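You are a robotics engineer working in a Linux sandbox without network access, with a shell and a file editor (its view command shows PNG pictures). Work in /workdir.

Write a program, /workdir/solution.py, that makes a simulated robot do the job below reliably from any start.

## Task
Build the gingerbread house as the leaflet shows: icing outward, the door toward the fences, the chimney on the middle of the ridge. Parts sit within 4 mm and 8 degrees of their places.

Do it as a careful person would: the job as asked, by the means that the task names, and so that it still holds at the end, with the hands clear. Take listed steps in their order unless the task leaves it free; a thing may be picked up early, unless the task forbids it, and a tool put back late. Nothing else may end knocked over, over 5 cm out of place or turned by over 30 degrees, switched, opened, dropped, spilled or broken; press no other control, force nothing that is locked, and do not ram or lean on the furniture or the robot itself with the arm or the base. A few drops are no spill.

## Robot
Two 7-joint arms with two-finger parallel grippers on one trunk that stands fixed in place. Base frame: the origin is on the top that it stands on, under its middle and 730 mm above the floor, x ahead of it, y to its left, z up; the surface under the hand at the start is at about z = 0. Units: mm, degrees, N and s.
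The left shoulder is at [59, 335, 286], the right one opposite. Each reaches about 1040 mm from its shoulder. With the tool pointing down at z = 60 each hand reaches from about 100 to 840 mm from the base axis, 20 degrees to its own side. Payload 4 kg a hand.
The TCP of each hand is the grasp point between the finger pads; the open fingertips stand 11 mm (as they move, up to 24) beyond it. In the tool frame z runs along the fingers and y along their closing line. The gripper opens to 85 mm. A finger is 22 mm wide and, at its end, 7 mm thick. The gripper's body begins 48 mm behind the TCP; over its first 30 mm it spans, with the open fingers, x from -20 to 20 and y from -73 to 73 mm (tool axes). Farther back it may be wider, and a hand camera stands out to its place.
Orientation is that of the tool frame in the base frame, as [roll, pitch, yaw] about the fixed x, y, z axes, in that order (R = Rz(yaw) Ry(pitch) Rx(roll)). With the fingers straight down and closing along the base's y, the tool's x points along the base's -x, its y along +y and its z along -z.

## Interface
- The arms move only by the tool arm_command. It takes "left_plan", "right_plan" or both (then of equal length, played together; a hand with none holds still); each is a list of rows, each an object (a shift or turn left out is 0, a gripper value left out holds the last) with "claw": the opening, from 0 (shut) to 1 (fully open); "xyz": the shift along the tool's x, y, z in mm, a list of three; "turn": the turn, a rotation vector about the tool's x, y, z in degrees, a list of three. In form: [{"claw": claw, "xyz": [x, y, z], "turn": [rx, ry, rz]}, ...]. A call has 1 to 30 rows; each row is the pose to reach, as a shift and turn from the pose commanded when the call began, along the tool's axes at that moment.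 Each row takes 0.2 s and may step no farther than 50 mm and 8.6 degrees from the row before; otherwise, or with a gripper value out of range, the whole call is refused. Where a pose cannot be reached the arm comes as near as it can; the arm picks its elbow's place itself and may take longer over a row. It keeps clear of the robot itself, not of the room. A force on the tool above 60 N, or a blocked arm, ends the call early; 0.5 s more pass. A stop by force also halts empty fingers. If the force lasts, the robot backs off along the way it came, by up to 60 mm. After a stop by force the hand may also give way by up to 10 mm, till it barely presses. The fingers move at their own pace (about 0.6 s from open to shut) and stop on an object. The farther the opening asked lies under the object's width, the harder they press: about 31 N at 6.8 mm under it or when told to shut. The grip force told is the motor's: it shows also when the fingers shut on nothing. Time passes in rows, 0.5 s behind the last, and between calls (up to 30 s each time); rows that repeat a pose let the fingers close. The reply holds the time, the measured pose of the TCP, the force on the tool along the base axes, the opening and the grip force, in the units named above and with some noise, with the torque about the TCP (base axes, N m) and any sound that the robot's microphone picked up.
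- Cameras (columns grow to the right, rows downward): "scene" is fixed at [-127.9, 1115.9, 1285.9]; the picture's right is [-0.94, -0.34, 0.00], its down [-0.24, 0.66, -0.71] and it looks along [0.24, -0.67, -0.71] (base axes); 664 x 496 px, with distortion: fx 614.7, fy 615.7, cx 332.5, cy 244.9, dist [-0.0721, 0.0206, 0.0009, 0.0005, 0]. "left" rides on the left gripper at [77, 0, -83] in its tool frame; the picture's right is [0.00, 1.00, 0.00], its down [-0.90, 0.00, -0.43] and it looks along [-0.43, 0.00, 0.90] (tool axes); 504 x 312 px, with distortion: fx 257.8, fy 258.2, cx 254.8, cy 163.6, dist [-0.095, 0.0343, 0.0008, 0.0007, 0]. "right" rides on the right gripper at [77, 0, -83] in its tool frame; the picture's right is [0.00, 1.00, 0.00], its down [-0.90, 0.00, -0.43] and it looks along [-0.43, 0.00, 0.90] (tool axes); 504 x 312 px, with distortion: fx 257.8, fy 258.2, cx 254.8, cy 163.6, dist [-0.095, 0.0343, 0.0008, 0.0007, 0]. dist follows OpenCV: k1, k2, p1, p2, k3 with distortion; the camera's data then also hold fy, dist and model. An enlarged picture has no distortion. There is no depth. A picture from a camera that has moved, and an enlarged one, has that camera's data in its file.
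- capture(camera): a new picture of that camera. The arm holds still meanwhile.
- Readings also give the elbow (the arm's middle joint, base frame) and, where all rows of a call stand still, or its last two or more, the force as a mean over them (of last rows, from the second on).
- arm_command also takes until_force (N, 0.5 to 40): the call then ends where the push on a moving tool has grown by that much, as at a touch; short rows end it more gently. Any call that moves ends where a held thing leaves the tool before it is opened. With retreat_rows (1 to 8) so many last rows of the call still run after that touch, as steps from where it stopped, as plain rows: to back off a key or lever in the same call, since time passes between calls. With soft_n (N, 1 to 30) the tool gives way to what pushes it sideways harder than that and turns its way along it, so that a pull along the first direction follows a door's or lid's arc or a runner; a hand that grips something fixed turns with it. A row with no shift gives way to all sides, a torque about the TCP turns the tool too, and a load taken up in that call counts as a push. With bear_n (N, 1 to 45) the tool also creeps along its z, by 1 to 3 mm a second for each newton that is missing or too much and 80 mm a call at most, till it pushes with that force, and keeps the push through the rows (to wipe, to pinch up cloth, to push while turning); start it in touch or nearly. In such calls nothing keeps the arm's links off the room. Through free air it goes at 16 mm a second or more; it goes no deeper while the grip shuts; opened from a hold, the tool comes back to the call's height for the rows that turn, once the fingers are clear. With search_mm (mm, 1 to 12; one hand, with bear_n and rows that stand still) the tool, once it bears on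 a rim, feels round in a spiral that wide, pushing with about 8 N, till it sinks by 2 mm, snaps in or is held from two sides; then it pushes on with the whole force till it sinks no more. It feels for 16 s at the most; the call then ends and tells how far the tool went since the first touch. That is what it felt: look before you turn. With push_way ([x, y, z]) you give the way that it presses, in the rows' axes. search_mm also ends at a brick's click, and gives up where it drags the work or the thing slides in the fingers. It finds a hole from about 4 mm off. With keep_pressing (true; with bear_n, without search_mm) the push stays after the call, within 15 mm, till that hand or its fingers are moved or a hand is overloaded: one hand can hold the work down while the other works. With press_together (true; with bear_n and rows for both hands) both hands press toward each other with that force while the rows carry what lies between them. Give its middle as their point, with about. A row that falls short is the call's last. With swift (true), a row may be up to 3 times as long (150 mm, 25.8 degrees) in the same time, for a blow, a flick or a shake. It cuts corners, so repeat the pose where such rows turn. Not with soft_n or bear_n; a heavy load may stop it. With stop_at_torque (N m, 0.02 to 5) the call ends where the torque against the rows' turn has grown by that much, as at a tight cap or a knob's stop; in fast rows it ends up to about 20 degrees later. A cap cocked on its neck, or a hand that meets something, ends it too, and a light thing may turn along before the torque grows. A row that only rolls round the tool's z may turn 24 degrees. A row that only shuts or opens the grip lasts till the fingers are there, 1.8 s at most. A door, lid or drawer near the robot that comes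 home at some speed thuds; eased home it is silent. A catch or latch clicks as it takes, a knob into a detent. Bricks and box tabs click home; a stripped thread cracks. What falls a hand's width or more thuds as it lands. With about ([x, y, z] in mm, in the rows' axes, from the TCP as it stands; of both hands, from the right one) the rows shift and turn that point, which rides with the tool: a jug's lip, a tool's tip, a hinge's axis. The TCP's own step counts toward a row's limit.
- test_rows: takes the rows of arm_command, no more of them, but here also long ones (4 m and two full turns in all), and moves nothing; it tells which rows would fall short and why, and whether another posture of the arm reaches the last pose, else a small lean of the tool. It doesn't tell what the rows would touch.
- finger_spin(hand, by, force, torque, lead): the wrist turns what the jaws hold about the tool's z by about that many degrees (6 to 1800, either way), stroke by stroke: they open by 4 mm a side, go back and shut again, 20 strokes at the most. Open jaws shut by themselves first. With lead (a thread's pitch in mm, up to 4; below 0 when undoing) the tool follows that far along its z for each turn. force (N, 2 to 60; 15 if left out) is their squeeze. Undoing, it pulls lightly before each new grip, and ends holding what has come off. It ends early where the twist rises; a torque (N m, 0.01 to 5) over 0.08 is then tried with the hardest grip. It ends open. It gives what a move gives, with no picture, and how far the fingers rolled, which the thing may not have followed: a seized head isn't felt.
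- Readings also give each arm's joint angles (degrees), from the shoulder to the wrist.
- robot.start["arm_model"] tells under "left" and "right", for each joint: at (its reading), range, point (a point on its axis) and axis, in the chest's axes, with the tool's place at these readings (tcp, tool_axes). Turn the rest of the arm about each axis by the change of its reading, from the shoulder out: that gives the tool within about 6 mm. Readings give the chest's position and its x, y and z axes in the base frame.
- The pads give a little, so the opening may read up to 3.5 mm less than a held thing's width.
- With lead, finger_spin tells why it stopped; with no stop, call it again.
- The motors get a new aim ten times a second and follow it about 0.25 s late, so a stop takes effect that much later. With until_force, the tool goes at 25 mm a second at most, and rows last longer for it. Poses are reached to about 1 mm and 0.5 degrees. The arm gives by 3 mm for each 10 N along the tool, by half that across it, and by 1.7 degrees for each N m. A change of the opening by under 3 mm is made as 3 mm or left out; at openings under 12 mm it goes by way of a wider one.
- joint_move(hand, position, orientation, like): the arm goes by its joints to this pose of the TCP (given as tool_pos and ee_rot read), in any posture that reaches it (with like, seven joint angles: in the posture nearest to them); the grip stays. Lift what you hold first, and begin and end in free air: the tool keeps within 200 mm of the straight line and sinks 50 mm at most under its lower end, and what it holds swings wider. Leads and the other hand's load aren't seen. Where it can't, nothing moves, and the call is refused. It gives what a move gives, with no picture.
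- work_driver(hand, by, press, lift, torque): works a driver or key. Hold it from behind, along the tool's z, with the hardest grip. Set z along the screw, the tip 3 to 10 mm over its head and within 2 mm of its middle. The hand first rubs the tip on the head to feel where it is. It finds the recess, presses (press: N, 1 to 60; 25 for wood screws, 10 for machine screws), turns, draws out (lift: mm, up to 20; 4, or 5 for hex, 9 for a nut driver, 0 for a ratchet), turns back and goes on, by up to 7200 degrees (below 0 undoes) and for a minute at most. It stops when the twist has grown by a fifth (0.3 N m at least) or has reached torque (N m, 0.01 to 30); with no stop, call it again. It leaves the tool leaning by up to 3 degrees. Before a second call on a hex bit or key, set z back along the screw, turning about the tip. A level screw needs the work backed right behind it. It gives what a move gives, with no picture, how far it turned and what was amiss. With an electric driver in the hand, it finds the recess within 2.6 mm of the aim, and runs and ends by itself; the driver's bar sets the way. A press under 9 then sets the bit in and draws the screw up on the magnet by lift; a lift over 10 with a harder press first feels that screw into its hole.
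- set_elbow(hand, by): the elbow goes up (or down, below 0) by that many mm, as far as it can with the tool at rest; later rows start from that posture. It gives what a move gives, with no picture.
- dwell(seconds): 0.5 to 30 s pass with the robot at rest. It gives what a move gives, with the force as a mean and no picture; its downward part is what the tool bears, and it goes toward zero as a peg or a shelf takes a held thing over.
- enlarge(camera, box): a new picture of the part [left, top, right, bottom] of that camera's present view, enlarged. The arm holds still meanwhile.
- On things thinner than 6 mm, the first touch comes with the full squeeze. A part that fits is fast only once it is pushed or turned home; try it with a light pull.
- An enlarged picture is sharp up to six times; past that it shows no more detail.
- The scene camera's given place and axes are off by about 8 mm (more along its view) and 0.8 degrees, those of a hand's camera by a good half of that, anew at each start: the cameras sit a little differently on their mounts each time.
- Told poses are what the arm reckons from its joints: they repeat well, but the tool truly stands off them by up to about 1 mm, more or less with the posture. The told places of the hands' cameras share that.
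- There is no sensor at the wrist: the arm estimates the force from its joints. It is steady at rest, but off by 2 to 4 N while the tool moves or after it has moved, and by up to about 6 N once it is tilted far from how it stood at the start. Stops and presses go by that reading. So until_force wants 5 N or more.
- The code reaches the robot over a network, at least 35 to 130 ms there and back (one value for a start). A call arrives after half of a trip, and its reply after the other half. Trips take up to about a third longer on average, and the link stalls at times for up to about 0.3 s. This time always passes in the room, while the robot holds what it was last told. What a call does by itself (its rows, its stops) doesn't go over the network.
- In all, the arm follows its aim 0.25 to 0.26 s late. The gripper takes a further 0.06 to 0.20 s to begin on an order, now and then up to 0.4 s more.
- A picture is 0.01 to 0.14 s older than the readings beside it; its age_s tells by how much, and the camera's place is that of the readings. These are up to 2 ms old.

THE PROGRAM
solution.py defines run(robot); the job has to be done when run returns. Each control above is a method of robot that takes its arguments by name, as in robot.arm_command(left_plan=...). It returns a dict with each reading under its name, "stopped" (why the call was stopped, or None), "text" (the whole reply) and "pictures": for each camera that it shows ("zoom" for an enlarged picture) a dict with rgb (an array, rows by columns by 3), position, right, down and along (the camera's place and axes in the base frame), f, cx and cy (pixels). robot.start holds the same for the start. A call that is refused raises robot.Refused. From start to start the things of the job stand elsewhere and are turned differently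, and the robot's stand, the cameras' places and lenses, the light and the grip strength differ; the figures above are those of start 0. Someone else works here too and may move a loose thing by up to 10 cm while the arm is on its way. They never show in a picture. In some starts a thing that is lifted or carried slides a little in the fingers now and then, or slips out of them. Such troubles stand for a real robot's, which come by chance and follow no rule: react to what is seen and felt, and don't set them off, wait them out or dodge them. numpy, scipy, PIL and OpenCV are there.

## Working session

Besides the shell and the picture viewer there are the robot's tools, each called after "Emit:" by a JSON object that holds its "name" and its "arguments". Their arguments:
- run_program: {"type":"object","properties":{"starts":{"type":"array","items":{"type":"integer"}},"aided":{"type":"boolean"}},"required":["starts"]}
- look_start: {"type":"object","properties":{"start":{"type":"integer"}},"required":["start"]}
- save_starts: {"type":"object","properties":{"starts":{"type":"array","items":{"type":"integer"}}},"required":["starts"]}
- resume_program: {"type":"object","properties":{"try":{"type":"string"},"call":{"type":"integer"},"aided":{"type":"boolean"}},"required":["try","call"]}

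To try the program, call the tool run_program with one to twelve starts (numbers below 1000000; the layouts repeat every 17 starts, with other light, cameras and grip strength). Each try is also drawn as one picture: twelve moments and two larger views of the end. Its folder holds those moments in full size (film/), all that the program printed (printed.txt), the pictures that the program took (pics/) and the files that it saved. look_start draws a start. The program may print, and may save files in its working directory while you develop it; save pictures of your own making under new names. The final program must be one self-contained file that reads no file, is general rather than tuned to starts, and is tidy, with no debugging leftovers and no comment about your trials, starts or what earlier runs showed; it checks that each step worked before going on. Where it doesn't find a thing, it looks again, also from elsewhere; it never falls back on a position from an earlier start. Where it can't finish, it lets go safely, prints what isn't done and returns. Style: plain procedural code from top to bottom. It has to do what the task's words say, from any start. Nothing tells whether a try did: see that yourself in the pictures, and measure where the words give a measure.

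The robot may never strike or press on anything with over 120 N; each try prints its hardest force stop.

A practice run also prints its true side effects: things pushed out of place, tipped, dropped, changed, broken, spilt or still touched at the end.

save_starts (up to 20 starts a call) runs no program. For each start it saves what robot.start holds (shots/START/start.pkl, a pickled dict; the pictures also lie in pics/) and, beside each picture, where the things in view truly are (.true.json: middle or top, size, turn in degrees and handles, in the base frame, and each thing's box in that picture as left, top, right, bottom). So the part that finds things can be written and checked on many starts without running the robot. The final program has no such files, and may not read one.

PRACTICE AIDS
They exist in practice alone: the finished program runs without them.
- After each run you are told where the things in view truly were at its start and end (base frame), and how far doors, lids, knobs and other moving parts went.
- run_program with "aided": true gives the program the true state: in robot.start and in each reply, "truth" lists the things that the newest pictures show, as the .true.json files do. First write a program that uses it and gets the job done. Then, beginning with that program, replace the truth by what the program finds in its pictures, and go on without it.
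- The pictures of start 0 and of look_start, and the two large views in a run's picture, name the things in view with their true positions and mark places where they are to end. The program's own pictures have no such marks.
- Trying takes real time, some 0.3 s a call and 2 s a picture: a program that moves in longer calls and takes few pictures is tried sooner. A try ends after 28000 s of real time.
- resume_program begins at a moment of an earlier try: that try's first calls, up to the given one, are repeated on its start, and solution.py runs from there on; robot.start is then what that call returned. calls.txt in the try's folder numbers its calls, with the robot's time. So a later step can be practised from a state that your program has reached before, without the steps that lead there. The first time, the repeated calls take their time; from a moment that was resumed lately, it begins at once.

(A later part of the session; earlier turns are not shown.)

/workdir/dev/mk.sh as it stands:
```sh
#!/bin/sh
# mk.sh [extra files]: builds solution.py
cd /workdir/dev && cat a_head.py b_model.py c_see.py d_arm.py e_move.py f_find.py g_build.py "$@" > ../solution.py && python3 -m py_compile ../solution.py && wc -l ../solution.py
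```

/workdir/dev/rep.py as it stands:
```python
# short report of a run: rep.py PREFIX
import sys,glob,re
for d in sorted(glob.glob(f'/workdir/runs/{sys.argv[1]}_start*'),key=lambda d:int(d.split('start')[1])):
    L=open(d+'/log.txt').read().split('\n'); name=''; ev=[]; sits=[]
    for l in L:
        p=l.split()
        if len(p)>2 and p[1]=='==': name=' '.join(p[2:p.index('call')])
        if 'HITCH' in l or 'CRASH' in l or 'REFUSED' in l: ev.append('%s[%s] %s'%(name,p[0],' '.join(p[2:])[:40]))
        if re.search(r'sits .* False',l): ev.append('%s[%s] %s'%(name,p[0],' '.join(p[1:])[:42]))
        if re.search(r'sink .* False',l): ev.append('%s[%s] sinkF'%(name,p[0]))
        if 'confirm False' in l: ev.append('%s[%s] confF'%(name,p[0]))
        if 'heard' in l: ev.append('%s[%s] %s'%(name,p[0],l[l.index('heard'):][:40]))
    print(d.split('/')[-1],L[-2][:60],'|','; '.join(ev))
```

```bash
cd /workdir && cat dev/z_sq.py; cat dev/sq.py | head -30; ls runs | sed 's/_start.*//' | uniq -c | tr '\n' ' '
```

```text
import pickle as _p
_R = []
_PLANS = [(6.2,), (10.5, 6.2), (6.7,), (10.5, 6.7), (15, 6.2), (12, 6.45)]
def squeeze(hand, width):
    rob, dice, home = S['robot'], np.random.default_rng(int(S['reading']['t'] * 10)), S['aim'][hand]
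    def go(o):
        r = S['reading'] = rob.arm_command(**{hand + '_plan': [{'claw': o / 85}] * 2}); S['jaws'][hand] = o
        return r['t'], r[hand + '_opening'], r[hand + '_grasp_force']
    for k in range(45):
        plan, off = _PLANS[dice.integers(len(_PLANS))], dice.uniform(-1.3, 1.3)
        glide(hand, home @ shift(y=off))
        t = S['reading']['t']
        got = [go(o) for o in plan] + [go(plan[-1])]
        _R.append((S['now'], hand, k, plan, off, t, got))
        go(23)
        if max(g[2] for g in got) > 12 or min(g[1] for g in got) < 5.7: break
    _p.dump(_R, open('sq.pkl', 'wb'))
    return False
def run(robot):
    begin(robot); get_bearings()
    for p in S['pieces']:
        if p['kind'] in ('roof', 'chimney', 'lamp'): continue
        S['now'] = p['name']
        try: pick(p)
        except Hitch as h: pass
        S['claimed'] = {hand: [] for hand in SIDE}
import pickle,glob,sys,numpy as np,collections
R=[]
for f in sorted(glob.glob(f'/workdir/runs/{sys.argv[1]}_start*/sq.pkl')):
    R+=[(f.split('start')[1].split('/')[0],)+r for r in pickle.load(open(f,'rb'))]
by=collections.defaultdict(list)
for s,name,hand,k,plan,off,t,got in R:
    bad=max(g[2] for g in got)>12 or min(g[1] for g in got)<5.7
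    by[plan].append((bad,got[-2][2],got[-1][2],got[-2][1],max(g[2] for g in got)>12))
    if bad: print(s,name[:10],k,plan,'%.1f'%off,' '.join('%.1fs %.1f/%.1f'%(g[0]-t,g[1],g[2]) for g in got))
for p,v in by.items():
    v=np.array(v,float); ok=v[v[:,0]==0]
    print(p,len(v),'bad',int(v[:,0].sum()),'hard',int(v[:,4].sum()),'f1',np.percentile(ok[:,1],[5,25,50,75,95]).round(1),'f2',np.percentile(ok[:,2],[5,25,50,75,95]).round(1))
rows=[]
prev=0
for s,name,hand,k,plan,off,t,got in R:
    if k==0: prev=0
    rows.append((max(g[2] for g in got)>12,abs(off),abs(off-prev),'gable' in name,plan[-1],k)); prev=off
A=np.array(rows,float)
for g in (0,1):
  B=A[A[:,3]==g]
  for col,edges in ((1,(0,.4,.8,1.05,1.4)),(2,(0,.4,.8,1.2,1.7,3)),(5,(0,1,3,10,20,50))):
    print('gable' if g else 'other',col,['%.1f-: %d/%d'%(a,B[(B[:,col]>=a)&(B[:,col]<b),0].sum(),((B[:,col]>=a)&(B[:,col]<b)).sum()) for a,b in zip(edges,edges[1:])])
for s in ('97','3'):
  for n in ('left wall','right fence'):
    print(s,n,' | '.join('%.1f %s:%.1f/%.1f'%(r[5],r[4][-1],*r[7][-1][1:]) for r in R if r[0]==s and r[1]==n))
      1 002       1 003       1 004       1 005       6 006       1 007       8 008       1 009       1 010       1 011       4 012       2 013       5 014       3 015      12 016      12 017      12 018       8 019      12 020       1 021       1 022       1 023       1 024       5 025       1 026       1 027      12 028 
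```

```bash
cd /workdir && ls runs/02[1-7]_start*/sq.pkl; python3 dev/sq.py 025 2>&1 | cut -c1-230 | head -50
```

```text
runs/025_start21/sq.pkl
runs/025_start3/sq.pkl
runs/025_start46/sq.pkl
runs/025_start60/sq.pkl
runs/025_start97/sq.pkl
21 left wall 0 (12, 6.45) -0.8 1.2s 11.5/0.0 2.4s 5.9/22.4 3.3s 5.6/22.8
21 right wall 2 (6.7,) -1.1 1.6s 6.5/21.4 2.6s 6.5/21.2
21 left fir 9 (10.5, 6.7) 1.2 1.4s 10.4/0.0 3.0s 6.5/22.6 4.0s 6.5/22.2
21 right fir 4 (10.5, 6.2) -1.2 1.4s 10.4/0.2 3.1s 5.9/24.5 4.1s 5.9/24.6
21 left fence 2 (10.5, 6.2) -1.2 1.2s 10.4/0.0 2.9s 5.6/25.5 4.0s 5.6/26.0
21 right fenc 7 (12, 6.45) 1.1 1.4s 11.5/0.1 2.5s 5.9/23.3 3.5s 5.6/22.9
3 left wall 23 (12, 6.45) -0.5 1.2s 11.6/0.0 2.6s 5.6/21.2 3.6s 5.6/20.5
3 right wall 3 (6.2,) -1.1 1.2s 6.0/23.2 2.2s 6.0/23.5
3 right fir 12 (6.2,) -0.9 1.2s 6.0/23.2 2.2s 6.0/23.0
3 left fence 4 (10.5, 6.7) 1.1 1.2s 10.8/0.0 2.7s 6.4/20.1 3.7s 6.4/19.8
3 right fenc 23 (15, 6.2) 1.2 1.2s 14.4/0.1 2.6s 6.4/23.6 3.6s 6.4/23.2
46 left wall 2 (6.2,) -0.1 1.5s 6.4/20.2 2.5s 6.4/20.6
46 right wall 13 (15, 6.2) 0.3 1.3s 14.4/0.1 2.5s 6.0/22.1 3.5s 6.0/21.7
46 left fir 9 (15, 6.2) -1.3 1.3s 15.2/0.0 2.5s 6.4/22.0 3.5s 6.4/22.2
46 right fir 28 (15, 6.2) -0.9 1.2s 14.4/0.0 2.6s 6.4/22.4 3.6s 6.4/22.5
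46 left fence 3 (12, 6.45) -0.7 1.2s 11.6/0.2 2.3s 7.6/0.7 3.8s 6.0/20.6
46 right fenc 1 (15, 6.2) -0.2 1.2s 15.2/0.1 2.3s 6.0/22.7 3.3s 6.0/22.5
60 window gab 29 (15, 6.2) 0.5 1.1s 14.4/0.1 2.3s 7.0/0.3 3.3s 5.9/29.7
60 left wall 15 (15, 6.2) -0.9 1.2s 15.5/0.0 2.8s 6.3/30.6 3.8s 6.3/30.1
60 right wall 2 (10.5, 6.2) 0.2 1.4s 10.0/0.1 2.9s 5.5/32.4 3.8s 5.5/32.8
60 right fir 29 (15, 6.2) -0.4 1.2s 14.4/0.1 2.3s 5.9/28.5 3.3s 5.9/29.4
60 left fence 1 (15, 6.2) 1.2 1.1s 15.5/0.1 2.3s 5.9/29.5 3.3s 5.9/29.9
60 right fenc 0 (6.7,) -0.9 1.9s 5.9/26.0 2.9s 5.9/26.0
97 left wall 5 (6.2,) 1.2 1.4s 6.0/27.1 2.3s 6.0/26.7
97 left fir 0 (10.5, 6.2) 1.2 1.2s 10.4/0.0 3.0s 6.0/28.4 4.0s 6.0/28.7
97 right fir 2 (10.5, 6.2) 0.9 1.2s 10.0/0.0 2.7s 6.0/30.3 3.6s 6.0/29.9
97 left fence 2 (15, 6.2) -0.8 1.2s 14.4/0.1 2.4s 4.8/26.9 3.4s 4.8/27.0
97 right fenc 9 (6.2,) 1.2 1.2s 7.2/1.1 2.6s 4.8/28.0
(6.7,) 138 bad 2 hard 2 f1 [0.  0.1 0.2 1.4 2.8] f2 [0.  0.  0.2 1.5 2.8]
(15, 6.2) 135 bad 10 hard 10 f1 [0.1 1.5 3.  4.  4.8] f2 [0.1 1.5 3.1 3.8 5.1]
(10.5, 6.7) 125 bad 2 hard 2 f1 [0.  0.1 0.9 2.4 3.5] f2 [0.  0.1 1.1 2.3 3.3]
(12, 6.45) 133 bad 4 hard 4 f1 [0.  0.1 1.3 3.  3.9] f2 [0.  0.1 1.5 2.8 4. ]
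(6.2,) 140 bad 5 hard 5 f1 [0.  1.9 3.4 4.1 4.9] f2 [0.1 1.9 3.6 4.  4.8]
(10.5, 6.2) 136 bad 5 hard 5 f1 [0.6 2.  3.2 3.7 4.6] f2 [0.5 2.1 3.2 3.9 4.6]
other 1 ['0.0-: 5/115', '0.4-: 2/110', '0.8-: 7/74', '1.1-: 13/73']
other 2 ['0.0-: 4/119', '0.4-: 4/89', '0.8-: 7/81', '1.2-: 6/52', '1.7-: 6/31']
other 5 ['0.0-: 3/30', '1.0-: 8/52', '3.0-: 9/105', '10.0-: 3/83', '20.0-: 4/102']
gable 1 ['0.0-: 0/136', '0.4-: 1/129', '0.8-: 0/82', '1.1-: 0/88']
gable 2 ['0.0-: 0/116', '0.4-: 1/98', '0.8-: 0/91', '1.2-: 0/72', '1.7-: 0/58']
gable 5 ['0.0-: 0/10', '1.0-: 0/20', '3.0-: 0/70', '10.0-: 0/100', '20.0-: 1/235']
97 left wall 0.8 6.2:7.2/3.7 | -0.8 6.2:6.8/3.5 | -0.6 6.2:7.2/0.0 | 0.3 6.7:6.8/1.5 | -0.4 6.2:6.8/4.0 | 1.2 6.2:6.0/26.7
97 right fence 0.2 6.2:6.8/3.3 | 0.4 6.7:7.2/0.7 | -1.0 6.2:6.8/1.5 | -0.1 6.2:6.8/3.5 | 0.2 6.7:7.2/0.1 | -0.0 6.45:6.8/1.8 | 0.1 6.7:6.8/1.1 | -0.3 6.45:6.8/3.1 | 0.9 6.2:6.8/4.2 | 1.2 6.2:4.8/28.0
3 left wall -0.6 6.45:6.8/3.1 | 1.1 6.2:6.8/4.0 | -1.1 6.2:6.8/2.5 | 1.1 6.7:6.8/1.2 | 1.1 6.7:7.2/0.0 | -0.9 6.2:6.8/1.5 | -0.9 6.7:7.6/0.0 | 0.9 6.7:7.2/0.1 | 0.5 6.2:6.8/1.4 | 0.8 6.7:7.6/0.0 | 0.0 6.7:7.2/0.0 | -1.2 6.2:6.8/3.
3 right fence -0.4 6.2:6.8/3.7 | -0.3 6.2:6.8/4.4 | -0.5 6.2:7.2/0.1 | -0.3 6.45:6.8/1.1 | -1.0 6.2:6.8/2.7 | 0.6 6.45:7.2/0.1 | -1.1 6.2:6.8/2.6 | 0.1 6.2:6.8/3.8 | -0.3 6.7:7.2/0.1 | 0.7 6.7:6.8/0.5 | 1.0 6.2:6.8/2.6 | 0.4 6.2:6
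```

```bash
cd /workdir && for r in 016 017 018 020 028; do for d in runs/${r}_start*; do awk -v d=$(basename $d) '/== /{n=$3" "$4} /squeeze True/{t=$1} /slipped|heard: thud/{print d, n, "dt", $1-t, substr($0,6,110)}' $d/log.txt; done; done; grep -n "FOOT\b" dev/g_build.py | head; cat dev/z_drop.py
```

```text
016_start10 left roof dt 4   HITCH it slipped out of the fingers
017_start22 left fence dt 2   HITCH it slipped out of the fingers
017_start27 right wall dt 2   HITCH it slipped out of the fingers
017_start32 left fence dt 1   HITCH it slipped out of the fingers
017_start33 left roof dt 5   HITCH it slipped out of the fingers
018_start41 left roof dt 4   HITCH it slipped out of the fingers
020_start105 left roof dt 4   HITCH it slipped out of the fingers
020_start145 right roof dt 7   HITCH it slipped out of the fingers
020_start169 left wall dt 2   HITCH it slipped out of the fingers
020_start81 left roof dt 1   HITCH it slipped out of the fingers
028_start169 left roof dt 3   HITCH it slipped out of the fingers
028_start169 chimney call dt 0   #325 arm_command ['heard: thud', 'stopped in row 2 (right hand): the held thing left the tool; the commanded

# ---- development: provoked drops
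_D = {'done': set(), 'rng': None}
@_wrap('travel')
def _(old, hand, T):
    piece = S['held'].get(hand)
    if _D['rng'] is None: _D['rng'] = np.random.default_rng(int(abs(S['mount']['left'][0]) * 1e6))
    if piece and piece['name'] not in _D['done'] and 'gable' not in piece['name']:
        _D['done'].add(piece['name']); stops = route(hand, T)
        if stops and _D['rng'].random() < .6:
            q = np.array(S['reading'][hand + '_joint angles']); d = stops[0] - q
            s = min(_D['rng'].uniform(1, 12) / np.abs(d).max(), .5)
            follow(hand, [q + d * s]); _log('  PROVOKE', piece['name'], middle(piece['kind'], piece['T']))
            del S['held'][hand]; jaws(hand, piece['width'] + 12); S['robot'].dwell(seconds=1); snap(hand)
            piece['last seen'], piece['T'] = piece['T'], None
            raise Hitch('dropped on purpose')
    return old(hand, T)
@_wrap('fit_in')
def _(old, piece):
    if piece.get('failed'): return
    try: old(piece)
    except Hitch:
        piece['failed'] = True
        for hand, p in list(S['held'].items()): put_back(hand, p)
@_wrap('inspect')
def _(old):
    if all(p['done'] or p.get('failed') for p in S['pieces']) and not _D.get('seen'): _D['seen'] = 1; old()
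ATTEMPTS = 5
```

```bash
cd /workdir && dev/mk.sh z_log.py
```

```text
1857 ../solution.py
```

Emit:
{"name": "run_program", "arguments": {"starts": [73,169,186,187,192,197,203,209], "aided": true}}

```text
start 73: the program ran to its end; ended at 929 s after 543 calls; force stops 0; side effects: none; picture: runs/029_start73/film.png
truly, at the start (base frame, mm): door gable middle [420.0, 240.0, 76.0], turned -90.0 degrees; window gable middle [422.0, -300.0, 76.0], turned -90.0 degrees; gingerbread wall middle [362.0, 230.0, 49.0], turned -90.0 degrees; gingerbread wall middle [362.0, -290.0, 49.0], turned -90.0 degrees; gingerbread fir middle [307.0, 290.0, 53.0], turned -90.0 degrees; gingerbread fir middle [307.0, -350.0, 53.0], turned -90.0 degrees; gingerbread fence middle [307.0, 180.0, 32.0], turned -90.0 degrees; gingerbread fence middle [307.0, -240.0, 32.0], turned -90.0 degrees; gingerbread roof middle [162.0, 184.0, 25.0], turned 9.0 degrees; gingerbread roof middle [217.0, -265.0, 25.0], turned 0.0 degrees; gingerbread chimney middle [132.0, 284.0, 17.0], turned -135.0 degrees; candy lamp middle [217.0, -385.0, 50.0], turned -90.0 degrees; gingerbread leaflet middle [596.0, 60.0, 133.0], turned -91.0 degrees; red t-shirt middle [619.0, -317.0, 31.0], its own corners (two of the hem, then the upper outer ends) [[596.0, -346.0, 1.0], [604.0, -283.0, 1.0], [595.0, -230.0, 1.0], [657.0, -356.0, 1.0]], the middle of its top edge [631.0, -295.0, 58.0], 20% lying open; slotted base middle [282.0, -30.0, 23.0], turned -90.0 degrees; pastry board middle [307.0, -30.0, 13.0], turned -90.0 degrees
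truly, at the end (base frame, mm): door gable middle [266.0, -29.0, 84.0], turned -90.0 degrees; window gable middle [367.0, -29.0, 84.0], turned 90.0 degrees; gingerbread wall middle [317.0, 26.0, 57.0], turned 180.0 degrees; gingerbread wall middle [318.0, -86.0, 57.0], turned 0.0 degrees; gingerbread fir middle [232.0, 68.0, 61.0], turned -90.0 degrees; gingerbread fir middle [232.0, -129.0, 61.0], turned -90.0 degrees; gingerbread fence middle [195.0, 25.0, 40.0], turned -90.0 degrees; gingerbread fence middle [195.0, -85.0, 40.0], turned -90.0 degrees; gingerbread roof middle [317.0, 15.0, 127.0], turned -90.0 degrees; gingerbread roof middle [316.0, -73.0, 127.0], turned 90.0 degrees; gingerbread chimney middle [317.0, -29.0, 170.0], turned 90.0 degrees; candy lamp middle [229.0, 10.0, 58.0], turned 60.0 degrees
truly, parts that move: top right linen drawer slides from 0 (shut) to 304 (open) mm: 0 at the start, 0 to 0 on the way, 0 at the end
The house is built.

start 169: the program ran to its end; ended at 935 s after 579 calls; force stops 0; side effects: none; picture: runs/029_start169/film.png
truly, at the start (base frame, mm): door gable middle [470.0, 290.0, 76.0], turned -90.0 degrees; window gable middle [472.0, -250.0, 76.0], turned -90.0 degrees; gingerbread wall middle [412.0, 280.0, 49.0], turned -90.0 degrees; gingerbread wall middle [412.0, -240.0, 49.0], turned -90.0 degrees; gingerbread fir middle [357.0, 340.0, 53.0], turned -90.0 degrees; gingerbread fir middle [357.0, -300.0, 53.0], turned -90.0 degrees; gingerbread fence middle [357.0, 230.0, 32.0], turned -90.0 degrees; gingerbread fence middle [357.0, -190.0, 32.0], turned -90.0 degrees; gingerbread roof middle [237.0, 287.0, 25.0], turned 40.0 degrees; gingerbread roof middle [204.0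, -209.0, 24.0], turned 168.0 degrees; gingerbread chimney middle [185.0, 427.0, 17.0], turned 155.0 degrees; candy lamp middle [267.0, -335.0, 50.0], turned -90.0 degrees; gingerbread leaflet middle [642.0, 61.0, 133.0], turned -81.0 degrees; slotted base middle [332.0, 20.0, 23.0], turned -90.0 degrees; pastry board middle [357.0, 20.0, 13.0], turned -90.0 degrees; red t-shirt middle [669.0, -267.0, 31.0], its own corners (two of the hem, then the upper outer ends) [[646.0, -296.0, 1.0], [654.0, -232.0, 1.0], [645.0, -180.0, 1.0], [707.0, -306.0, 1.0]], the middle of its top edge [681.0, -245.0, 58.0], 20% lying open
truly, at the end (base frame, mm): door gable middle [316.0, 20.0, 84.0], turned -90.0 degrees; window gable middle [417.0, 20.0, 84.0], turned 90.0 degrees; gingerbread wall middle [367.0, -36.0, 57.0], turned 0.0 degrees; gingerbread fir middle [282.0, 117.0, 61.0], turned -90.0 degrees; gingerbread fir middle [282.0, -78.0, 61.0], turned -90.0 degrees; gingerbread fence middle [245.0, 74.0, 40.0], turned -90.0 degrees; gingerbread fence middle [245.0, -35.0, 40.0], turned -90.0 degrees; gingerbread roof middle [367.0, 64.0, 127.0], turned 90.0 degrees; gingerbread roof middle [367.0, -24.0, 127.0], turned 90.0 degrees; gingerbread chimney middle [367.0, 20.0, 170.0], turned 90.0 degrees; candy lamp middle [279.0, 60.0, 58.0], turned 34.0 degrees
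truly, parts that move: top right linen drawer slides from 0 (shut) to 304 (open) mm: 0 at the start, 0 to 0 on the way, 0 at the end
chimney: it found no way there; nothing moved
chimney: it found no way there; nothing moved
chimney: it does not go in
chimney: it found no way there; nothing moved
chimney: there is no room to set it down
The house is built.

start 186: the program ran to its end; ended at 914 s after 544 calls; force stops 0; side effects: none; picture: runs/029_start186/film.png
truly, at the start (base frame, mm): door gable middle [470.0, 290.0, 76.0], turned -90.0 degrees; window gable middle [472.0, -250.0, 76.0], turned -90.0 degrees; gingerbread wall middle [412.0, 280.0, 49.0], turned -90.0 degrees; gingerbread wall middle [412.0, -240.0, 49.0], turned -90.0 degrees; gingerbread fir middle [357.0, 340.0, 53.0], turned -90.0 degrees; gingerbread fir middle [357.0, -300.0, 53.0], turned -90.0 degrees; gingerbread fence middle [357.0, 230.0, 32.0], turned -90.0 degrees; gingerbread fence middle [357.0, -190.0, 32.0], turned -90.0 degrees; gingerbread roof middle [237.0, 287.0, 25.0], turned 40.0 degrees; gingerbread roof middle [204.0, -209.0, 24.0], turned 168.0 degrees; gingerbread chimney middle [185.0, 427.0, 17.0], turned 155.0 degrees; candy lamp middle [267.0, -335.0, 50.0], turned -90.0 degrees; gingerbread leaflet middle [642.0, 61.0, 133.0], turned -81.0 degrees; slotted base middle [332.0, 20.0, 23.0], turned -90.0 degrees; pastry board middle [357.0, 20.0, 13.0], turned -90.0 degrees; red t-shirt middle [669.0, -267.0, 31.0], its own corners (two of the hem, then the upper outer ends) [[646.0, -296.0, 1.0], [654.0, -233.0, 1.0], [645.0, -180.0, 1.0], [707.0, -306.0, 1.0]], the middle of its top edge [681.0, -245.0, 58.0], 20% lying open
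truly, at the end (base frame, mm): door gable middle [316.0, 20.0, 84.0], turned -90.0 degrees; window gable middle [417.0, 20.0, 84.0], turned 90.0 degrees; gingerbread wall middle [368.0, -36.0, 57.0], turned 0.0 degrees; gingerbread fir middle [282.0, 118.0, 61.0], turned -91.0 degrees; gingerbread fir middle [282.0, -78.0, 61.0], turned -90.0 degrees; gingerbread fence middle [245.0, 75.0, 40.0], turned -90.0 degrees; gingerbread fence middle [245.0, -35.0, 40.0], turned -90.0 degrees; gingerbread roof middle [367.0, 64.0, 127.0], turned 90.0 degrees; gingerbread roof middle [366.0, -24.0, 127.0], turned -90.0 degrees; gingerbread chimney middle [368.0, 20.0, 170.0], turned 90.0 degrees; candy lamp middle [279.0, 60.0, 58.0], turned 30.0 degrees
truly, parts that move: top right linen drawer slides from 0 (shut) to 304 (open) mm: 0 at the start, 0 to 0 on the way, 0 at the end
right roof: it has turned too far in the fingers
The house is built.

start 187: the program ran to its end; ended at 932 s after 549 calls; force stops 0; side effects: none; picture: runs/029_start187/film.png
truly, at the start (base frame, mm): door gable middle [470.0, 240.0, 76.0], turned -90.0 degrees; window gable middle [472.0, -300.0, 76.0], turned -90.0 degrees; gingerbread wall middle [412.0, 230.0, 49.0], turned -90.0 degrees; gingerbread wall middle [412.0, -290.0, 49.0], turned -90.0 degrees; gingerbread fir middle [357.0, 290.0, 53.0], turned -90.0 degrees; gingerbread fir middle [357.0, -350.0, 53.0], turned -90.0 degrees; gingerbread fence middle [357.0, 180.0, 32.0], turned -90.0 degrees; gingerbread fence middle [357.0, -240.0, 32.0], turned -90.0 degrees; gingerbread roof middle [220.0, 216.0, 25.0], turned 135.0 degrees; gingerbread roof middle [220.0, -282.0, 25.0], turned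 -8.0 degrees; gingerbread chimney middle [181.0, 346.0, 17.0], turned 172.0 degrees; candy lamp middle [267.0, -385.0, 50.0], turned -90.0 degrees; gingerbread leaflet middle [640.0, 44.0, 133.0], turned -97.0 degrees; red t-shirt middle [669.0, -317.0, 31.0], its own corners (two of the hem, then the upper outer ends) [[646.0, -346.0, 1.0], [654.0, -283.0, 1.0], [645.0, -230.0, 1.0], [707.0, -356.0, 1.0]], the middle of its top edge [681.0, -295.0, 58.0], 20% lying open; slotted base middle [332.0, -30.0, 23.0], turned -90.0 degrees; pastry board middle [357.0, -30.0, 13.0], turned -90.0 degrees
truly, at the end (base frame, mm): door gable middle [315.0, -31.0, 84.0], turned -90.0 degrees; window gable middle [417.0, -30.0, 84.0], turned 90.0 degrees; gingerbread wall middle [368.0, 26.0, 57.0], turned 180.0 degrees; gingerbread wall middle [367.0, -86.0, 57.0], turned 0.0 degrees; gingerbread fir middle [282.0, 68.0, 61.0], turned -91.0 degrees; gingerbread fir middle [282.0, -128.0, 61.0], turned -90.0 degrees; gingerbread fence middle [245.0, 25.0, 40.0], turned -90.0 degrees; gingerbread fence middle [245.0, -85.0, 40.0], turned -90.0 degrees; gingerbread roof middle [367.0, 14.0, 127.0], turned 90.0 degrees; gingerbread roof middle [369.0, -74.0, 127.0], turned -90.0 degrees; gingerbread chimney middle [367.0, -30.0, 170.0], turned 90.0 degrees; candy lamp middle [279.0, 10.0, 58.0], turned 31.0 degrees; spider plant middle [590.0, 636.0, 376.0], turned -90.0 degrees
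truly, parts that move: top right linen drawer slides from 0 (shut) to 304 (open) mm: 0 at the start, 0 to 0 on the way, 0 at the end
The house is built.

start 192: the program ran to its end; ended at 686 s after 375 calls; force stops 0; side effects: none; picture: runs/029_start192/film.png
truly, at the start (base frame, mm): door gable middle [420.0, 240.0, 76.0], turned -90.0 degrees; window gable middle [422.0, -300.0, 76.0], turned -90.0 degrees; gingerbread wall middle [362.0, 230.0, 49.0], turned -90.0 degrees; gingerbread wall middle [362.0, -290.0, 49.0], turned -90.0 degrees; gingerbread fir middle [307.0, 290.0, 53.0], turned -90.0 degrees; gingerbread fir middle [307.0, -350.0, 53.0], turned -90.0 degrees; gingerbread fence middle [307.0, 180.0, 32.0], turned -90.0 degrees; gingerbread fence middle [307.0, -240.0, 32.0], turned -90.0 degrees; gingerbread roof middle [162.0, 184.0, 25.0], turned 9.0 degrees; gingerbread roof middle [217.0, -265.0, 25.0], turned 0.0 degrees; gingerbread chimney middle [132.0, 284.0, 17.0], turned -135.0 degrees; candy lamp middle [217.0, -385.0, 50.0], turned -90.0 degrees; gingerbread leaflet middle [596.0, 60.0, 133.0], turned -91.0 degrees; slotted base middle [282.0, -30.0, 23.0], turned -90.0 degrees; pastry board middle [307.0, -30.0, 13.0], turned -90.0 degrees; red t-shirt middle [619.0, -317.0, 31.0], its own corners (two of the hem, then the upper outer ends) [[596.0, -346.0, 1.0], [604.0, -283.0, 1.0], [595.0, -230.0, 1.0], [657.0, -356.0, 1.0]], the middle of its top edge [631.0, -295.0, 58.0], 20% lying open
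truly, at the end (base frame, mm): door gable middle [266.0, -30.0, 84.0], turned -90.0 degrees; window gable middle [367.0, -30.0, 84.0], turned 90.0 degrees; gingerbread wall middle [317.0, 27.0, 57.0], turned -180.0 degrees; gingerbread fir middle [307.0, 290.0, 53.0], turned -90.0 degrees; gingerbread fir middle [307.0, -350.0, 53.0], turned -90.0 degrees; gingerbread fence middle [307.0, 180.0, 32.0], turned -90.0 degrees; gingerbread fence middle [307.0, -240.0, 32.0], turned -90.0 degrees; gingerbread roof middle [317.0, 14.0, 127.0], turned -90.0 degrees; gingerbread roof middle [317.0, -74.0, 127.0], turned 90.0 degrees; gingerbread chimney middle [132.0, 284.0, 17.0], turned -135.0 degrees; candy lamp middle [217.0, -385.0, 50.0], turned -90.0 degrees; spider plant middle [540.0, 636.0, 376.0], turned -90.0 degrees
chimney: there is no room to take it
chimney: there is no room to take it
chimney: there is no room to take it
chimney: there is no room to take it
chimney: there is no room to take it
chimney: there is no room to take it
chimney: there is no room to take it
chimney: there is no room to take it
giving up at the chimney
Not done: chimney, left fir, right fir, lamp, left fence, right fence

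start 197: the program ran to its end; ended at 918 s after 562 calls; force stops 0; side effects: none; picture: runs/029_start197/film.png
truly, at the start (base frame, mm): door gable middle [470.0, 240.0, 76.0], turned -90.0 degrees; window gable middle [472.0, -300.0, 76.0], turned -90.0 degrees; gingerbread wall middle [412.0, 230.0, 49.0], turned -90.0 degrees; gingerbread wall middle [412.0, -290.0, 49.0], turned -90.0 degrees; gingerbread fir middle [357.0, 290.0, 53.0], turned -90.0 degrees; gingerbread fir middle [357.0, -350.0, 53.0], turned -90.0 degrees; gingerbread fence middle [357.0, 180.0, 32.0], turned -90.0 degrees; gingerbread fence middle [357.0, -240.0, 32.0], turned -90.0 degrees; gingerbread roof middle [198.0, -254.0, 23.0], turned -22.0 degrees; gingerbread chimney middle [172.0, 368.0, 17.0], turned -20.0 degrees; candy lamp middle [267.0, -385.0, 50.0], turned -90.0 degrees; gingerbread leaflet middle [654.0, 37.0, 133.0], turned -93.0 degrees; slotted base middle [332.0, -30.0, 23.0], turned -90.0 degrees; pastry board middle [357.0, -30.0, 13.0], turned -90.0 degrees; red t-shirt middle [669.0, -317.0, 31.0], its own corners (two of the hem, then the upper outer ends) [[646.0, -346.0, 1.0], [654.0, -283.0, 1.0], [645.0, -230.0, 1.0], [707.0, -356.0, 1.0]], the middle of its top edge [681.0, -295.0, 58.0], 20% lying open
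truly, at the end (base frame, mm): door gable middle [315.0, -29.0, 84.0], turned -90.0 degrees; window gable middle [417.0, -29.0, 84.0], turned 90.0 degrees; gingerbread wall middle [367.0, 26.0, 57.0], turned 180.0 degrees; gingerbread wall middle [368.0, -86.0, 57.0], turned 0.0 degrees; gingerbread fir middle [282.0, 68.0, 61.0], turned -90.0 degrees; gingerbread fir middle [282.0, -128.0, 61.0], turned -90.0 degrees; gingerbread fence middle [245.0, 24.0, 40.0], turned -90.0 degrees; gingerbread fence middle [245.0, -85.0, 40.0], turned -90.0 degrees; gingerbread roof middle [367.0, 15.0, 127.0], turned -90.0 degrees; gingerbread roof middle [368.0, -73.0, 127.0], turned 90.0 degrees; gingerbread chimney middle [366.0, -29.0, 170.0], turned -90.0 degrees; candy lamp middle [279.0, 10.0, 58.0], turned 28.0 degrees; spider plant middle [590.0, 636.0, 376.0], turned -90.0 degrees
truly, parts that move: top right linen drawer slides from 0 (shut) to 304 (open) mm: 0 at the start, 0 to 0 on the way, 0 at the end
The house is built.

start 203: the program ran to its end; ended at 908 s after 541 calls; force stops 0; side effects: none; picture: runs/029_start203/film.png
truly, at the start (base frame, mm): door gable middle [470.0, 290.0, 76.0], turned -90.0 degrees; window gable middle [472.0, -250.0, 76.0], turned -90.0 degrees; gingerbread wall middle [412.0, 280.0, 49.0], turned -90.0 degrees; gingerbread wall middle [412.0, -240.0, 49.0], turned -90.0 degrees; gingerbread fir middle [357.0, 340.0, 53.0], turned -90.0 degrees; gingerbread fir middle [357.0, -300.0, 53.0], turned -90.0 degrees; gingerbread fence middle [357.0, 230.0, 32.0], turned -90.0 degrees; gingerbread fence middle [357.0, -190.0, 32.0], turned -90.0 degrees; gingerbread roof middle [237.0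, 287.0, 25.0], turned 40.0 degrees; gingerbread roof middle [204.0, -209.0, 24.0], turned 168.0 degrees; gingerbread chimney middle [185.0, 427.0, 17.0], turned 155.0 degrees; candy lamp middle [267.0, -335.0, 50.0], turned -90.0 degrees; gingerbread leaflet middle [642.0, 61.0, 133.0], turned -81.0 degrees; slotted base middle [332.0, 20.0, 23.0], turned -90.0 degrees; pastry board middle [357.0, 20.0, 13.0], turned -90.0 degrees; red t-shirt middle [669.0, -267.0, 31.0], its own corners (two of the hem, then the upper outer ends) [[646.0, -296.0, 1.0], [654.0, -233.0, 1.0], [645.0, -180.0, 1.0], [707.0, -306.0, 1.0]], the middle of its top edge [681.0, -245.0, 58.0], 20% lying open
truly, at the end (base frame, mm): door gable middle [316.0, 20.0, 84.0], turned -90.0 degrees; window gable middle [417.0, 20.0, 84.0], turned 90.0 degrees; gingerbread wall middle [367.0, 76.0, 57.0], turned 180.0 degrees; gingerbread wall middle [367.0, -37.0, 57.0], turned 0.0 degrees; gingerbread fir middle [282.0, 118.0, 61.0], turned -90.0 degrees; gingerbread fir middle [282.0, -78.0, 61.0], turned -90.0 degrees; gingerbread fence middle [245.0, 74.0, 40.0], turned -90.0 degrees; gingerbread fence middle [245.0, -35.0, 40.0], turned -90.0 degrees; gingerbread roof middle [367.0, 64.0, 127.0], turned 90.0 degrees; gingerbread roof middle [366.0, -24.0, 127.0], turned 90.0 degrees; gingerbread chimney middle [367.0, 20.0, 170.0], turned 90.0 degrees; candy lamp middle [279.0, 60.0, 58.0], turned 30.0 degrees
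truly, parts that move: top right linen drawer slides from 0 (shut) to 304 (open) mm: 0 at the start, 0 to 0 on the way, 0 at the end
The house is built.

start 209: the program ran to its end; ended at 983 s after 565 calls; force stops 0; side effects: none; picture: runs/029_start209/film.png
truly, at the start (base frame, mm): door gable middle [420.0, 240.0, 76.0], turned -90.0 degrees; window gable middle [422.0, -300.0, 76.0], turned -90.0 degrees; gingerbread wall middle [362.0, 230.0, 49.0], turned -90.0 degrees; gingerbread wall middle [362.0, -290.0, 49.0], turned -90.0 degrees; gingerbread fir middle [307.0, 290.0, 53.0], turned -90.0 degrees; gingerbread fir middle [307.0, -350.0, 53.0], turned -90.0 degrees; gingerbread fence middle [307.0, 180.0, 32.0], turned -90.0 degrees; gingerbread fence middle [307.0, -240.0, 32.0], turned -90.0 degrees; gingerbread roof middle [162.0, 184.0, 25.0], turned 9.0 degrees; gingerbread roof middle [217.0, -265.0, 25.0], turned 0.0 degrees; gingerbread chimney middle [132.0, 284.0, 17.0], turned -135.0 degrees; candy lamp middle [217.0, -385.0, 50.0], turned -90.0 degrees; red t-shirt middle [619.0, -317.0, 31.0], its own corners (two of the hem, then the upper outer ends) [[596.0, -346.0, 1.0], [604.0, -283.0, 1.0], [595.0, -230.0, 1.0], [657.0, -356.0, 1.0]], the middle of its top edge [631.0, -295.0, 58.0], 20% lying open; gingerbread leaflet middle [596.0, 60.0, 133.0], turned -91.0 degrees; slotted base middle [282.0, -30.0, 23.0], turned -90.0 degrees; folded blue t-shirt middle [604.0, -541.0, 31.0], turned -89.0 degrees
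truly, at the end (base frame, mm): door gable middle [266.0, -30.0, 84.0], turned -90.0 degrees; window gable middle [367.0, -30.0, 84.0], turned 90.0 degrees; gingerbread wall middle [317.0, 26.0, 57.0], turned 180.0 degrees; gingerbread wall middle [318.0, -86.0, 57.0], turned 0.0 degrees; gingerbread fir middle [232.0, 68.0, 61.0], turned -90.0 degrees; gingerbread fir middle [232.0, -128.0, 61.0], turned -90.0 degrees; gingerbread fence middle [195.0, 25.0, 40.0], turned -90.0 degrees; gingerbread fence middle [195.0, -85.0, 40.0], turned 90.0 degrees; gingerbread roof middle [317.0, 14.0, 127.0], turned -90.0 degrees; gingerbread roof middle [317.0, -74.0, 127.0], turned 90.0 degrees; gingerbread chimney middle [317.0, -30.0, 170.0], turned 90.0 degrees; candy lamp middle [229.0, 10.0, 58.0], turned 61.0 degrees; spider plant middle [540.0, 636.0, 376.0], turned -90.0 degrees
truly, parts that move: top right linen drawer slides from 0 (shut) to 304 (open) mm: 0 at the start, 0 to 0 on the way, 0 at the end
The house is built.
```

```bash
cd /workdir && python3 dev/rep.py 029 | cut -c1-420; echo; awk '/== chimney/,0' runs/029_start192/log.txt | cut -c1-200 | head -8; echo; awk '/== chimney/,/== left fir/' runs/029_start169/log.txt | cut -c1-215; echo;  awk '/== right roof/,/== chimney/' runs/029_start186/log.txt | cut -c1-215
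```

```text
029_start73  929 END [] real 1338 | 
029_start169  935 END [] real 1425 | chimney[498] joint_move it found no way there; nothin; chimney[498] it found no way there; nothing moved; chimney[498] joint_move it found no way there; nothin; chimney[498] it found no way there; nothing moved; chimney[519] sinkF; chimney[526] sinkF; chimney[536] it does not go in; chimney[559] joint_move it found no way there; nothin; chimney[559] it found no way there; nothing 
029_start186  914 END [] real 1351 | right roof[458] it has turned too far in the fingers
029_start187  932 END [] real 1340 | 
029_start192  686 END ['chimney', 'left fir', 'right fir', 'lamp', 'left  | left wall[230] confF; chimney[560] confF; chimney[596] confF; chimney[629] there is no room to take it; chimney[636] there is no room to take it; chimney[644] there is no room to take it; chimney[651] there is no room to take it; chimney[659] there is no room to take it; chimney[667] there is no room to take it; chimney[674] there is no room 
029_start197  918 END [] real 1343 | window gable[209] sinkF
029_start203  908 END [] real 1299 | 
029_start209  983 END [] real 1436 | 

 546 == chimney call 307 real 798
 560   confirm False v[133, 134] n8 sure 0.13 moved [ 1.1  1.3 -0.9  4.8 -4.1  0.2] true [132, 284, 17] yaw -135 tilt 88 err [ 269.  -587.2   19.4]
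 567   likely chimney ['0.55 [ 508 -159   52]', '0.32 [ 536 -171   20]', '0.21 [ 475 -310   15]', '0.16 [ 468 -251   16]']
 588   likely chimney ['1.13 [  36 -290   28]', '0.94 [ 49 -53  35]', '0.35 [ 322 -221   35]', '0.16 [  90 -276   23]']
 596   confirm False v[145] n8 sure 0.23 moved [-1.2 -0.8 -9.1 -3.6  0.5 -1.6] true [132, 284, 17] yaw -135 tilt 88 err [ -95.6 -574.    10.8]
 615   likely chimney ['3.11 [132 283  20]', '0.71 [44 48 37]', '0.50 [142 302  18]', '0.35 [ 54 267  27]']
 629   confirm True v[152, 153] n1 sure 0.86 moved [ 1.   1.4  0.8 -0.2  0.2 -0.4] true [132, 284, 17] yaw -135 tilt 88 err [-0.  -0.1  0.3]
 629   HITCH there is no room to take it

 460 == chimney call 273 real 707
 474   confirm True v[114, 115] n1 sure 0.79 moved [ 0.5  0.8 -1.4  0.3 -0.2 -0.4] true [185, 427, 17] yaw 155 tilt 88 err [ 0.2  0.1 -0.1]
 474   grip left w 26.0 lean 120 yaw -25
 489   still True v116 [ 0.1  0.  -0.1  0.2 -0.  -0.2] true [185, 427, 17] yaw 155 tilt 88 err [ 0.2  0.  -0.1]
 494   still True v117 [-0.1 -0.1  0.2  0.2  0.1  0. ] true [185, 427, 17] yaw 155 tilt 88 err [ 0.1  0.1 -0.2]
 496   squeeze True 26.0 aside 0.0>-0.2 23.7:25.2/7.0
 498   HANDOVER chimney call 289
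 498 REFUSED joint_move it found no way there; nothing moved
 498   HITCH it found no way there; nothing moved
 498   HANDOVER chimney call 289
 498 REFUSED joint_move it found no way there; nothing moved
 498   HITCH it found no way there; nothing moved
 511     held v[118, 119] n1 sure 0.97 moved [ 0.1 -0.9  1.  -1.   0.2  0. ] | goal [ 161.2 -397.6  -88.6   77.    49.3   50.7] true [184, 427, 59] yaw 141 tilt 88 err [-0.3  0.2 -0.6]
 514     held v[120, 121] n1 sure 0.95 moved [ 0.6  0.5 -0.2  0.1  0.2  0.1] | goal [ 159.8 -396.7 -111.5   78.3   49.6   50.3] true [186, 427, 36] yaw 134 tilt 89 err [-0.9 -0.6 -0.9]
 515     held v[122, 123] n1 sure 0.94 moved [-0.1 -0.3  0.  -0.   0.2 -0. ] | goal [ 159.7 -397.9 -111.7   78.1   49.8   50.5] true [186, 428, 35] yaw 135 tilt 89 err [-0.8 -0.4 -0.2]
 515   lined True [-0.6  0.1  0.1  0.1  0.3  0.3]
 517     held v[124, 125] n1 sure 0.92 moved [-0.1  0.6  0.   1.7  0.2  0. ] | goal [ 159.9 -398.4 -118.8   79.5   50.8   50.2] true [186, 428, 28] yaw -8 tilt 91 err [-1.1 -0.1 -0.9]
 519     held v[126, 127] n4 sure 0.81 moved [ 0.1  9.   1.9 12.5  0.3  0.4] | goal [ 162.3 -398.4 -118.9   90.1   57.4   46.3] true [184, 428, 23] yaw -26 tilt 104 err [-1.  -0.4 -1. ]
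 519   sink chimney False [ 0.1 10.4  2.9 13.9  0.8  0.7] 7.1
 521     held v[128, 129] n1 sure 0.90 moved [-0.1  0.3 -0.2  0.6  0.2  0.2] | goal [ 161.4 -398.2 -102.4   91.    58.    46.2] true [185, 428, 38] yaw -26 tilt 104 err [-1.1 -0.7  0.1]
 523     held v[130, 131] n1 sure 0.78 moved [ 0.3 -0.  -0.2  0.2 -0.2  0.2] | goal [ 160.  -396.1 -112.    78.2   49.4   49.8] true [186, 427, 35] yaw 115 tilt 89 err [-1.  -1.1 -0.4]
 523   lined True [ 0.3 -0.1 -0.5  0.1 -0.5  0. ]
 524     held v[132, 133] n1 sure 0.74 moved [ 0.3  0.2  0.1  1.1 -0.5  0.1] | goal [ 160.3 -396.  -118.4   79.4   49.5   49.1] true [185, 427, 28] yaw 93 tilt 89 err [-0.3 -1.  -0.3]
 526     held v[134, 135] n21 sure 0.37 moved [-0.3  1.6  1.6 -1.7 -0.2 -0.1] | goal [ 162.4 -397.8 -126.8   77.7   48.3   49.6] true [183, 428, 23] yaw -23 tilt 103 err [-0.2 -0.1 -2.9]
 526   sink chimney False [ 0.7  2.5  2.5 -0.8 -1.2  0.1] 6.7
 530     held v[136, 137] n21 sure 0.64 moved [-0.1  5.3  0.7 10.8 -0.2  0.1] | goal [ 162.1 -397.3 -105.    87.5   54.2   45.6] true [184, 428, 39] yaw -23 tilt 103 err [-0.7 -0.6 -1.7]
 530   #323 arm_command ['stopped in row 3 (left hand): the force on the tool changed by as much as was asked; the commanded pose now li']
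 533     held v[138, 139] n1 sure 0.76 moved [ 0.2  2.8  0.3  5.1 -0.1 -0.3] | goal [ 162.3 -399.  -104.    86.5   55.1   46.3] true [184, 429, 39] yaw -19 tilt 98 err [-1.1 -0.3 -0.5]
 533   lined False [ 0.6  7.8  3.1 10.  -0.2 -0.2]
 536   HITCH it does not go in
 536   HANDOVER chimney call 326
 553     held v[140, 141] n1 sure 0.79 moved [-0.6  0.2 -1.5 -1.2 -0.3  0.2] | goal [  3.3 -36.8  96.9  80.   25.3 -12.7] true [375, -41, 246] yaw -158 tilt 84 err [-0.9  1.1 -0.3]
 559 REFUSED joint_move it found no way there; nothing moved
 559   HITCH it found no way there; nothing moved
 559   HITCH there is no room to set it down
 559   HANDOVER chimney call 334
 569     held v[142, 143] n1 sure 0.84 moved [-0.1 -0.2  0.7 -0.1  0.   0. ] | goal [  1.5 124.7 115.8  70.7  24.1 -13.7] true [373, 122, 268] yaw -142 tilt 75 err [-0.7  0.5  0.2]
 578     held v[144, 145] n1 sure 0.84 moved [-0.2 -0.2 -1.   0.2  0.6 -0.3] | goal [  1.  125.5 115.4  70.9  24.8 -13.7] true [373, 122, 269] yaw -142 tilt 75 err [-1.   1.2 -1.3]
 584   squeeze True 34.5 aside -0.2>0.3 32.2:34.4/6.9
 590     held v[146, 147] n1 sure 0.76 moved [ 2.4 -1.5 -2.  -0.8 -1.6  0.4] | goal [  2.  127.1 112.5  69.8  23.4 -13.7] true [373, 124, 266] yaw -136 tilt 71 err [-0.3  0.9 -0.7]
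 604     held v[148, 149] n1 sure 0.67 moved [-0.1  0.1  1.5  1.   1.3 -0.4] | goal [-0.1 -0.1 32.   0.9  1.3 -0.6] true [367, 20, 202] yaw 89 tilt 2 err [ 0.2 -0.5 -0.3]
 607     held v[150, 151] n1 sure 0.75 moved [ 0.1  0.5 -0.7  1.2 -0.3 -0.2] | goal [ 0.   0.2  5.9  1.3 -0.3 -0.2] true [367, 20, 176] yaw 90 tilt 2 err [-0.4 -0.4 -0.4]
 608     held v[152, 153] n1 sure 0.79 moved [ 0.1  0.1  0.3  0.5  0.  -0.1] | goal [ 0.2  0.8  7.1  0.7 -0.2 -0.3] true [367, 21, 177] yaw 90 tilt 1 err [-0.2 -0.6 -0.2]
 610     held v[154, 155] n1 sure 0.81 moved [ 0.   0.2  0.1  0.3 -0.  -0. ] | goal [ 0.1  0.6  6.9  0.5 -0.2 -0.3] true [367, 21, 177] yaw 90 tilt 1 err [-0.2 -0.7 -0.4]
 610   lined True [ 0.1  0.6 -0.1  0.5 -0.2 -0.3]
 611     held v[156, 157] n1 sure 0.78 moved [-0.1 -0.3 -0.1 -0.2  0.  -0. ] | goal [ 0.1 -0.1  0.2  0.2 -0.1 -0.4] true [367, 20, 170] yaw 90 tilt 1 err [-0.3 -0.3 -0.1]
 611   sink chimney True [ 0.1 -0.1 -0.3  0.2 -0.1 -0.4] 2.3
 616   sits chimney True [0.4 0.6] v[158, 159] n1 sure 0.83 moved [-0.2 -0.3 -0.4 -0.5 -0.  -0.2] true [367, 20, 170] yaw 90 tilt 0 err [-0.5 -0.4 -0.5]
 616 == left fir call 376 real 988

 416 == right roof call 243 real 657
 428   confirm True v[102, 103] n1 sure 0.83 moved [ 0.2  0.1  0.4  0.3 -0.  -0.1] true [204, -209, 24] yaw 168 tilt 12 err [-0.1 -1.   1.1]
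 428   grip left w 21 lean 0 yaw -12
 440   still True v104 [ 0.1 -0.4 -0.2 -0.3 -0.  -0. ] true [204, -209, 24] yaw 168 tilt 12 err [-0.1 -0.6  1. ]
 444   still True v105 [ 0.  -0.2 -0.2 -0.  -0.1  0.1] true [204, -209, 24] yaw 168 tilt 12 err [ 0.  -0.5  0.8]
 445   squeeze True 21 aside -0.2>-0.2 18.0:20.4/6.0
 458     held v[106, 107] n1 sure 0.89 moved [ 2.6 -0.4 -1.2  0.4 -4.3  0.3] | goal [-15.2  -0.3  21.    0.3  -4.2   0.2] true [366, -26, 154] yaw 90 tilt 36 err [ 0.2 -0.2  0.8]
 458   HITCH it has turned too far in the fingers
 482     held v[108, 109] n1 sure 0.87 moved [ 1.  -0.5 -0.7  0.6 -0.8  0.2] | goal [-17.6  -0.   22.    0.7  -0.7   0.5] true [366, -25, 157] yaw -90 tilt 40 err [ 0.4 -0.6 -0.4]
 485     held v[110, 111] n1 sure 0.88 moved [-0.  -0.  -0.1 -0.1  0.1 -0. ] | goal [-2.6  0.2  3.8 -0.1  0.3 -0.3] true [367, -25, 133] yaw -90 tilt 41 err [-0.2 -0.7 -0. ]
 485   lined True [-0.1  0.2 -0.2 -0.1  0.3 -0.3]
 487     held v[112, 113] n1 sure 0.87 moved [-0.2  0.2 -0.1  0.1  0.1  0. ] | goal [-0.7 -0.3  0.5 -0.1  0.4 -0.3] true [366, -25, 129] yaw -90 tilt 41 err [ 0.3 -0.   0.2]
 487   sink right roof True [-0.2 -0.3  0.1 -0.1  0.4 -0.3] 5.5
 492   sits right roof True [0.6 0.3] v[114, 115] n1 sure 0.88 moved [ 1.1  0.1 -0.9 -0.1 -0.6  0.2] true [366, -24, 127] yaw -90 tilt 40 err [ 0.4 -1.2  0.9]
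 492 == chimney call 284 real 758
```

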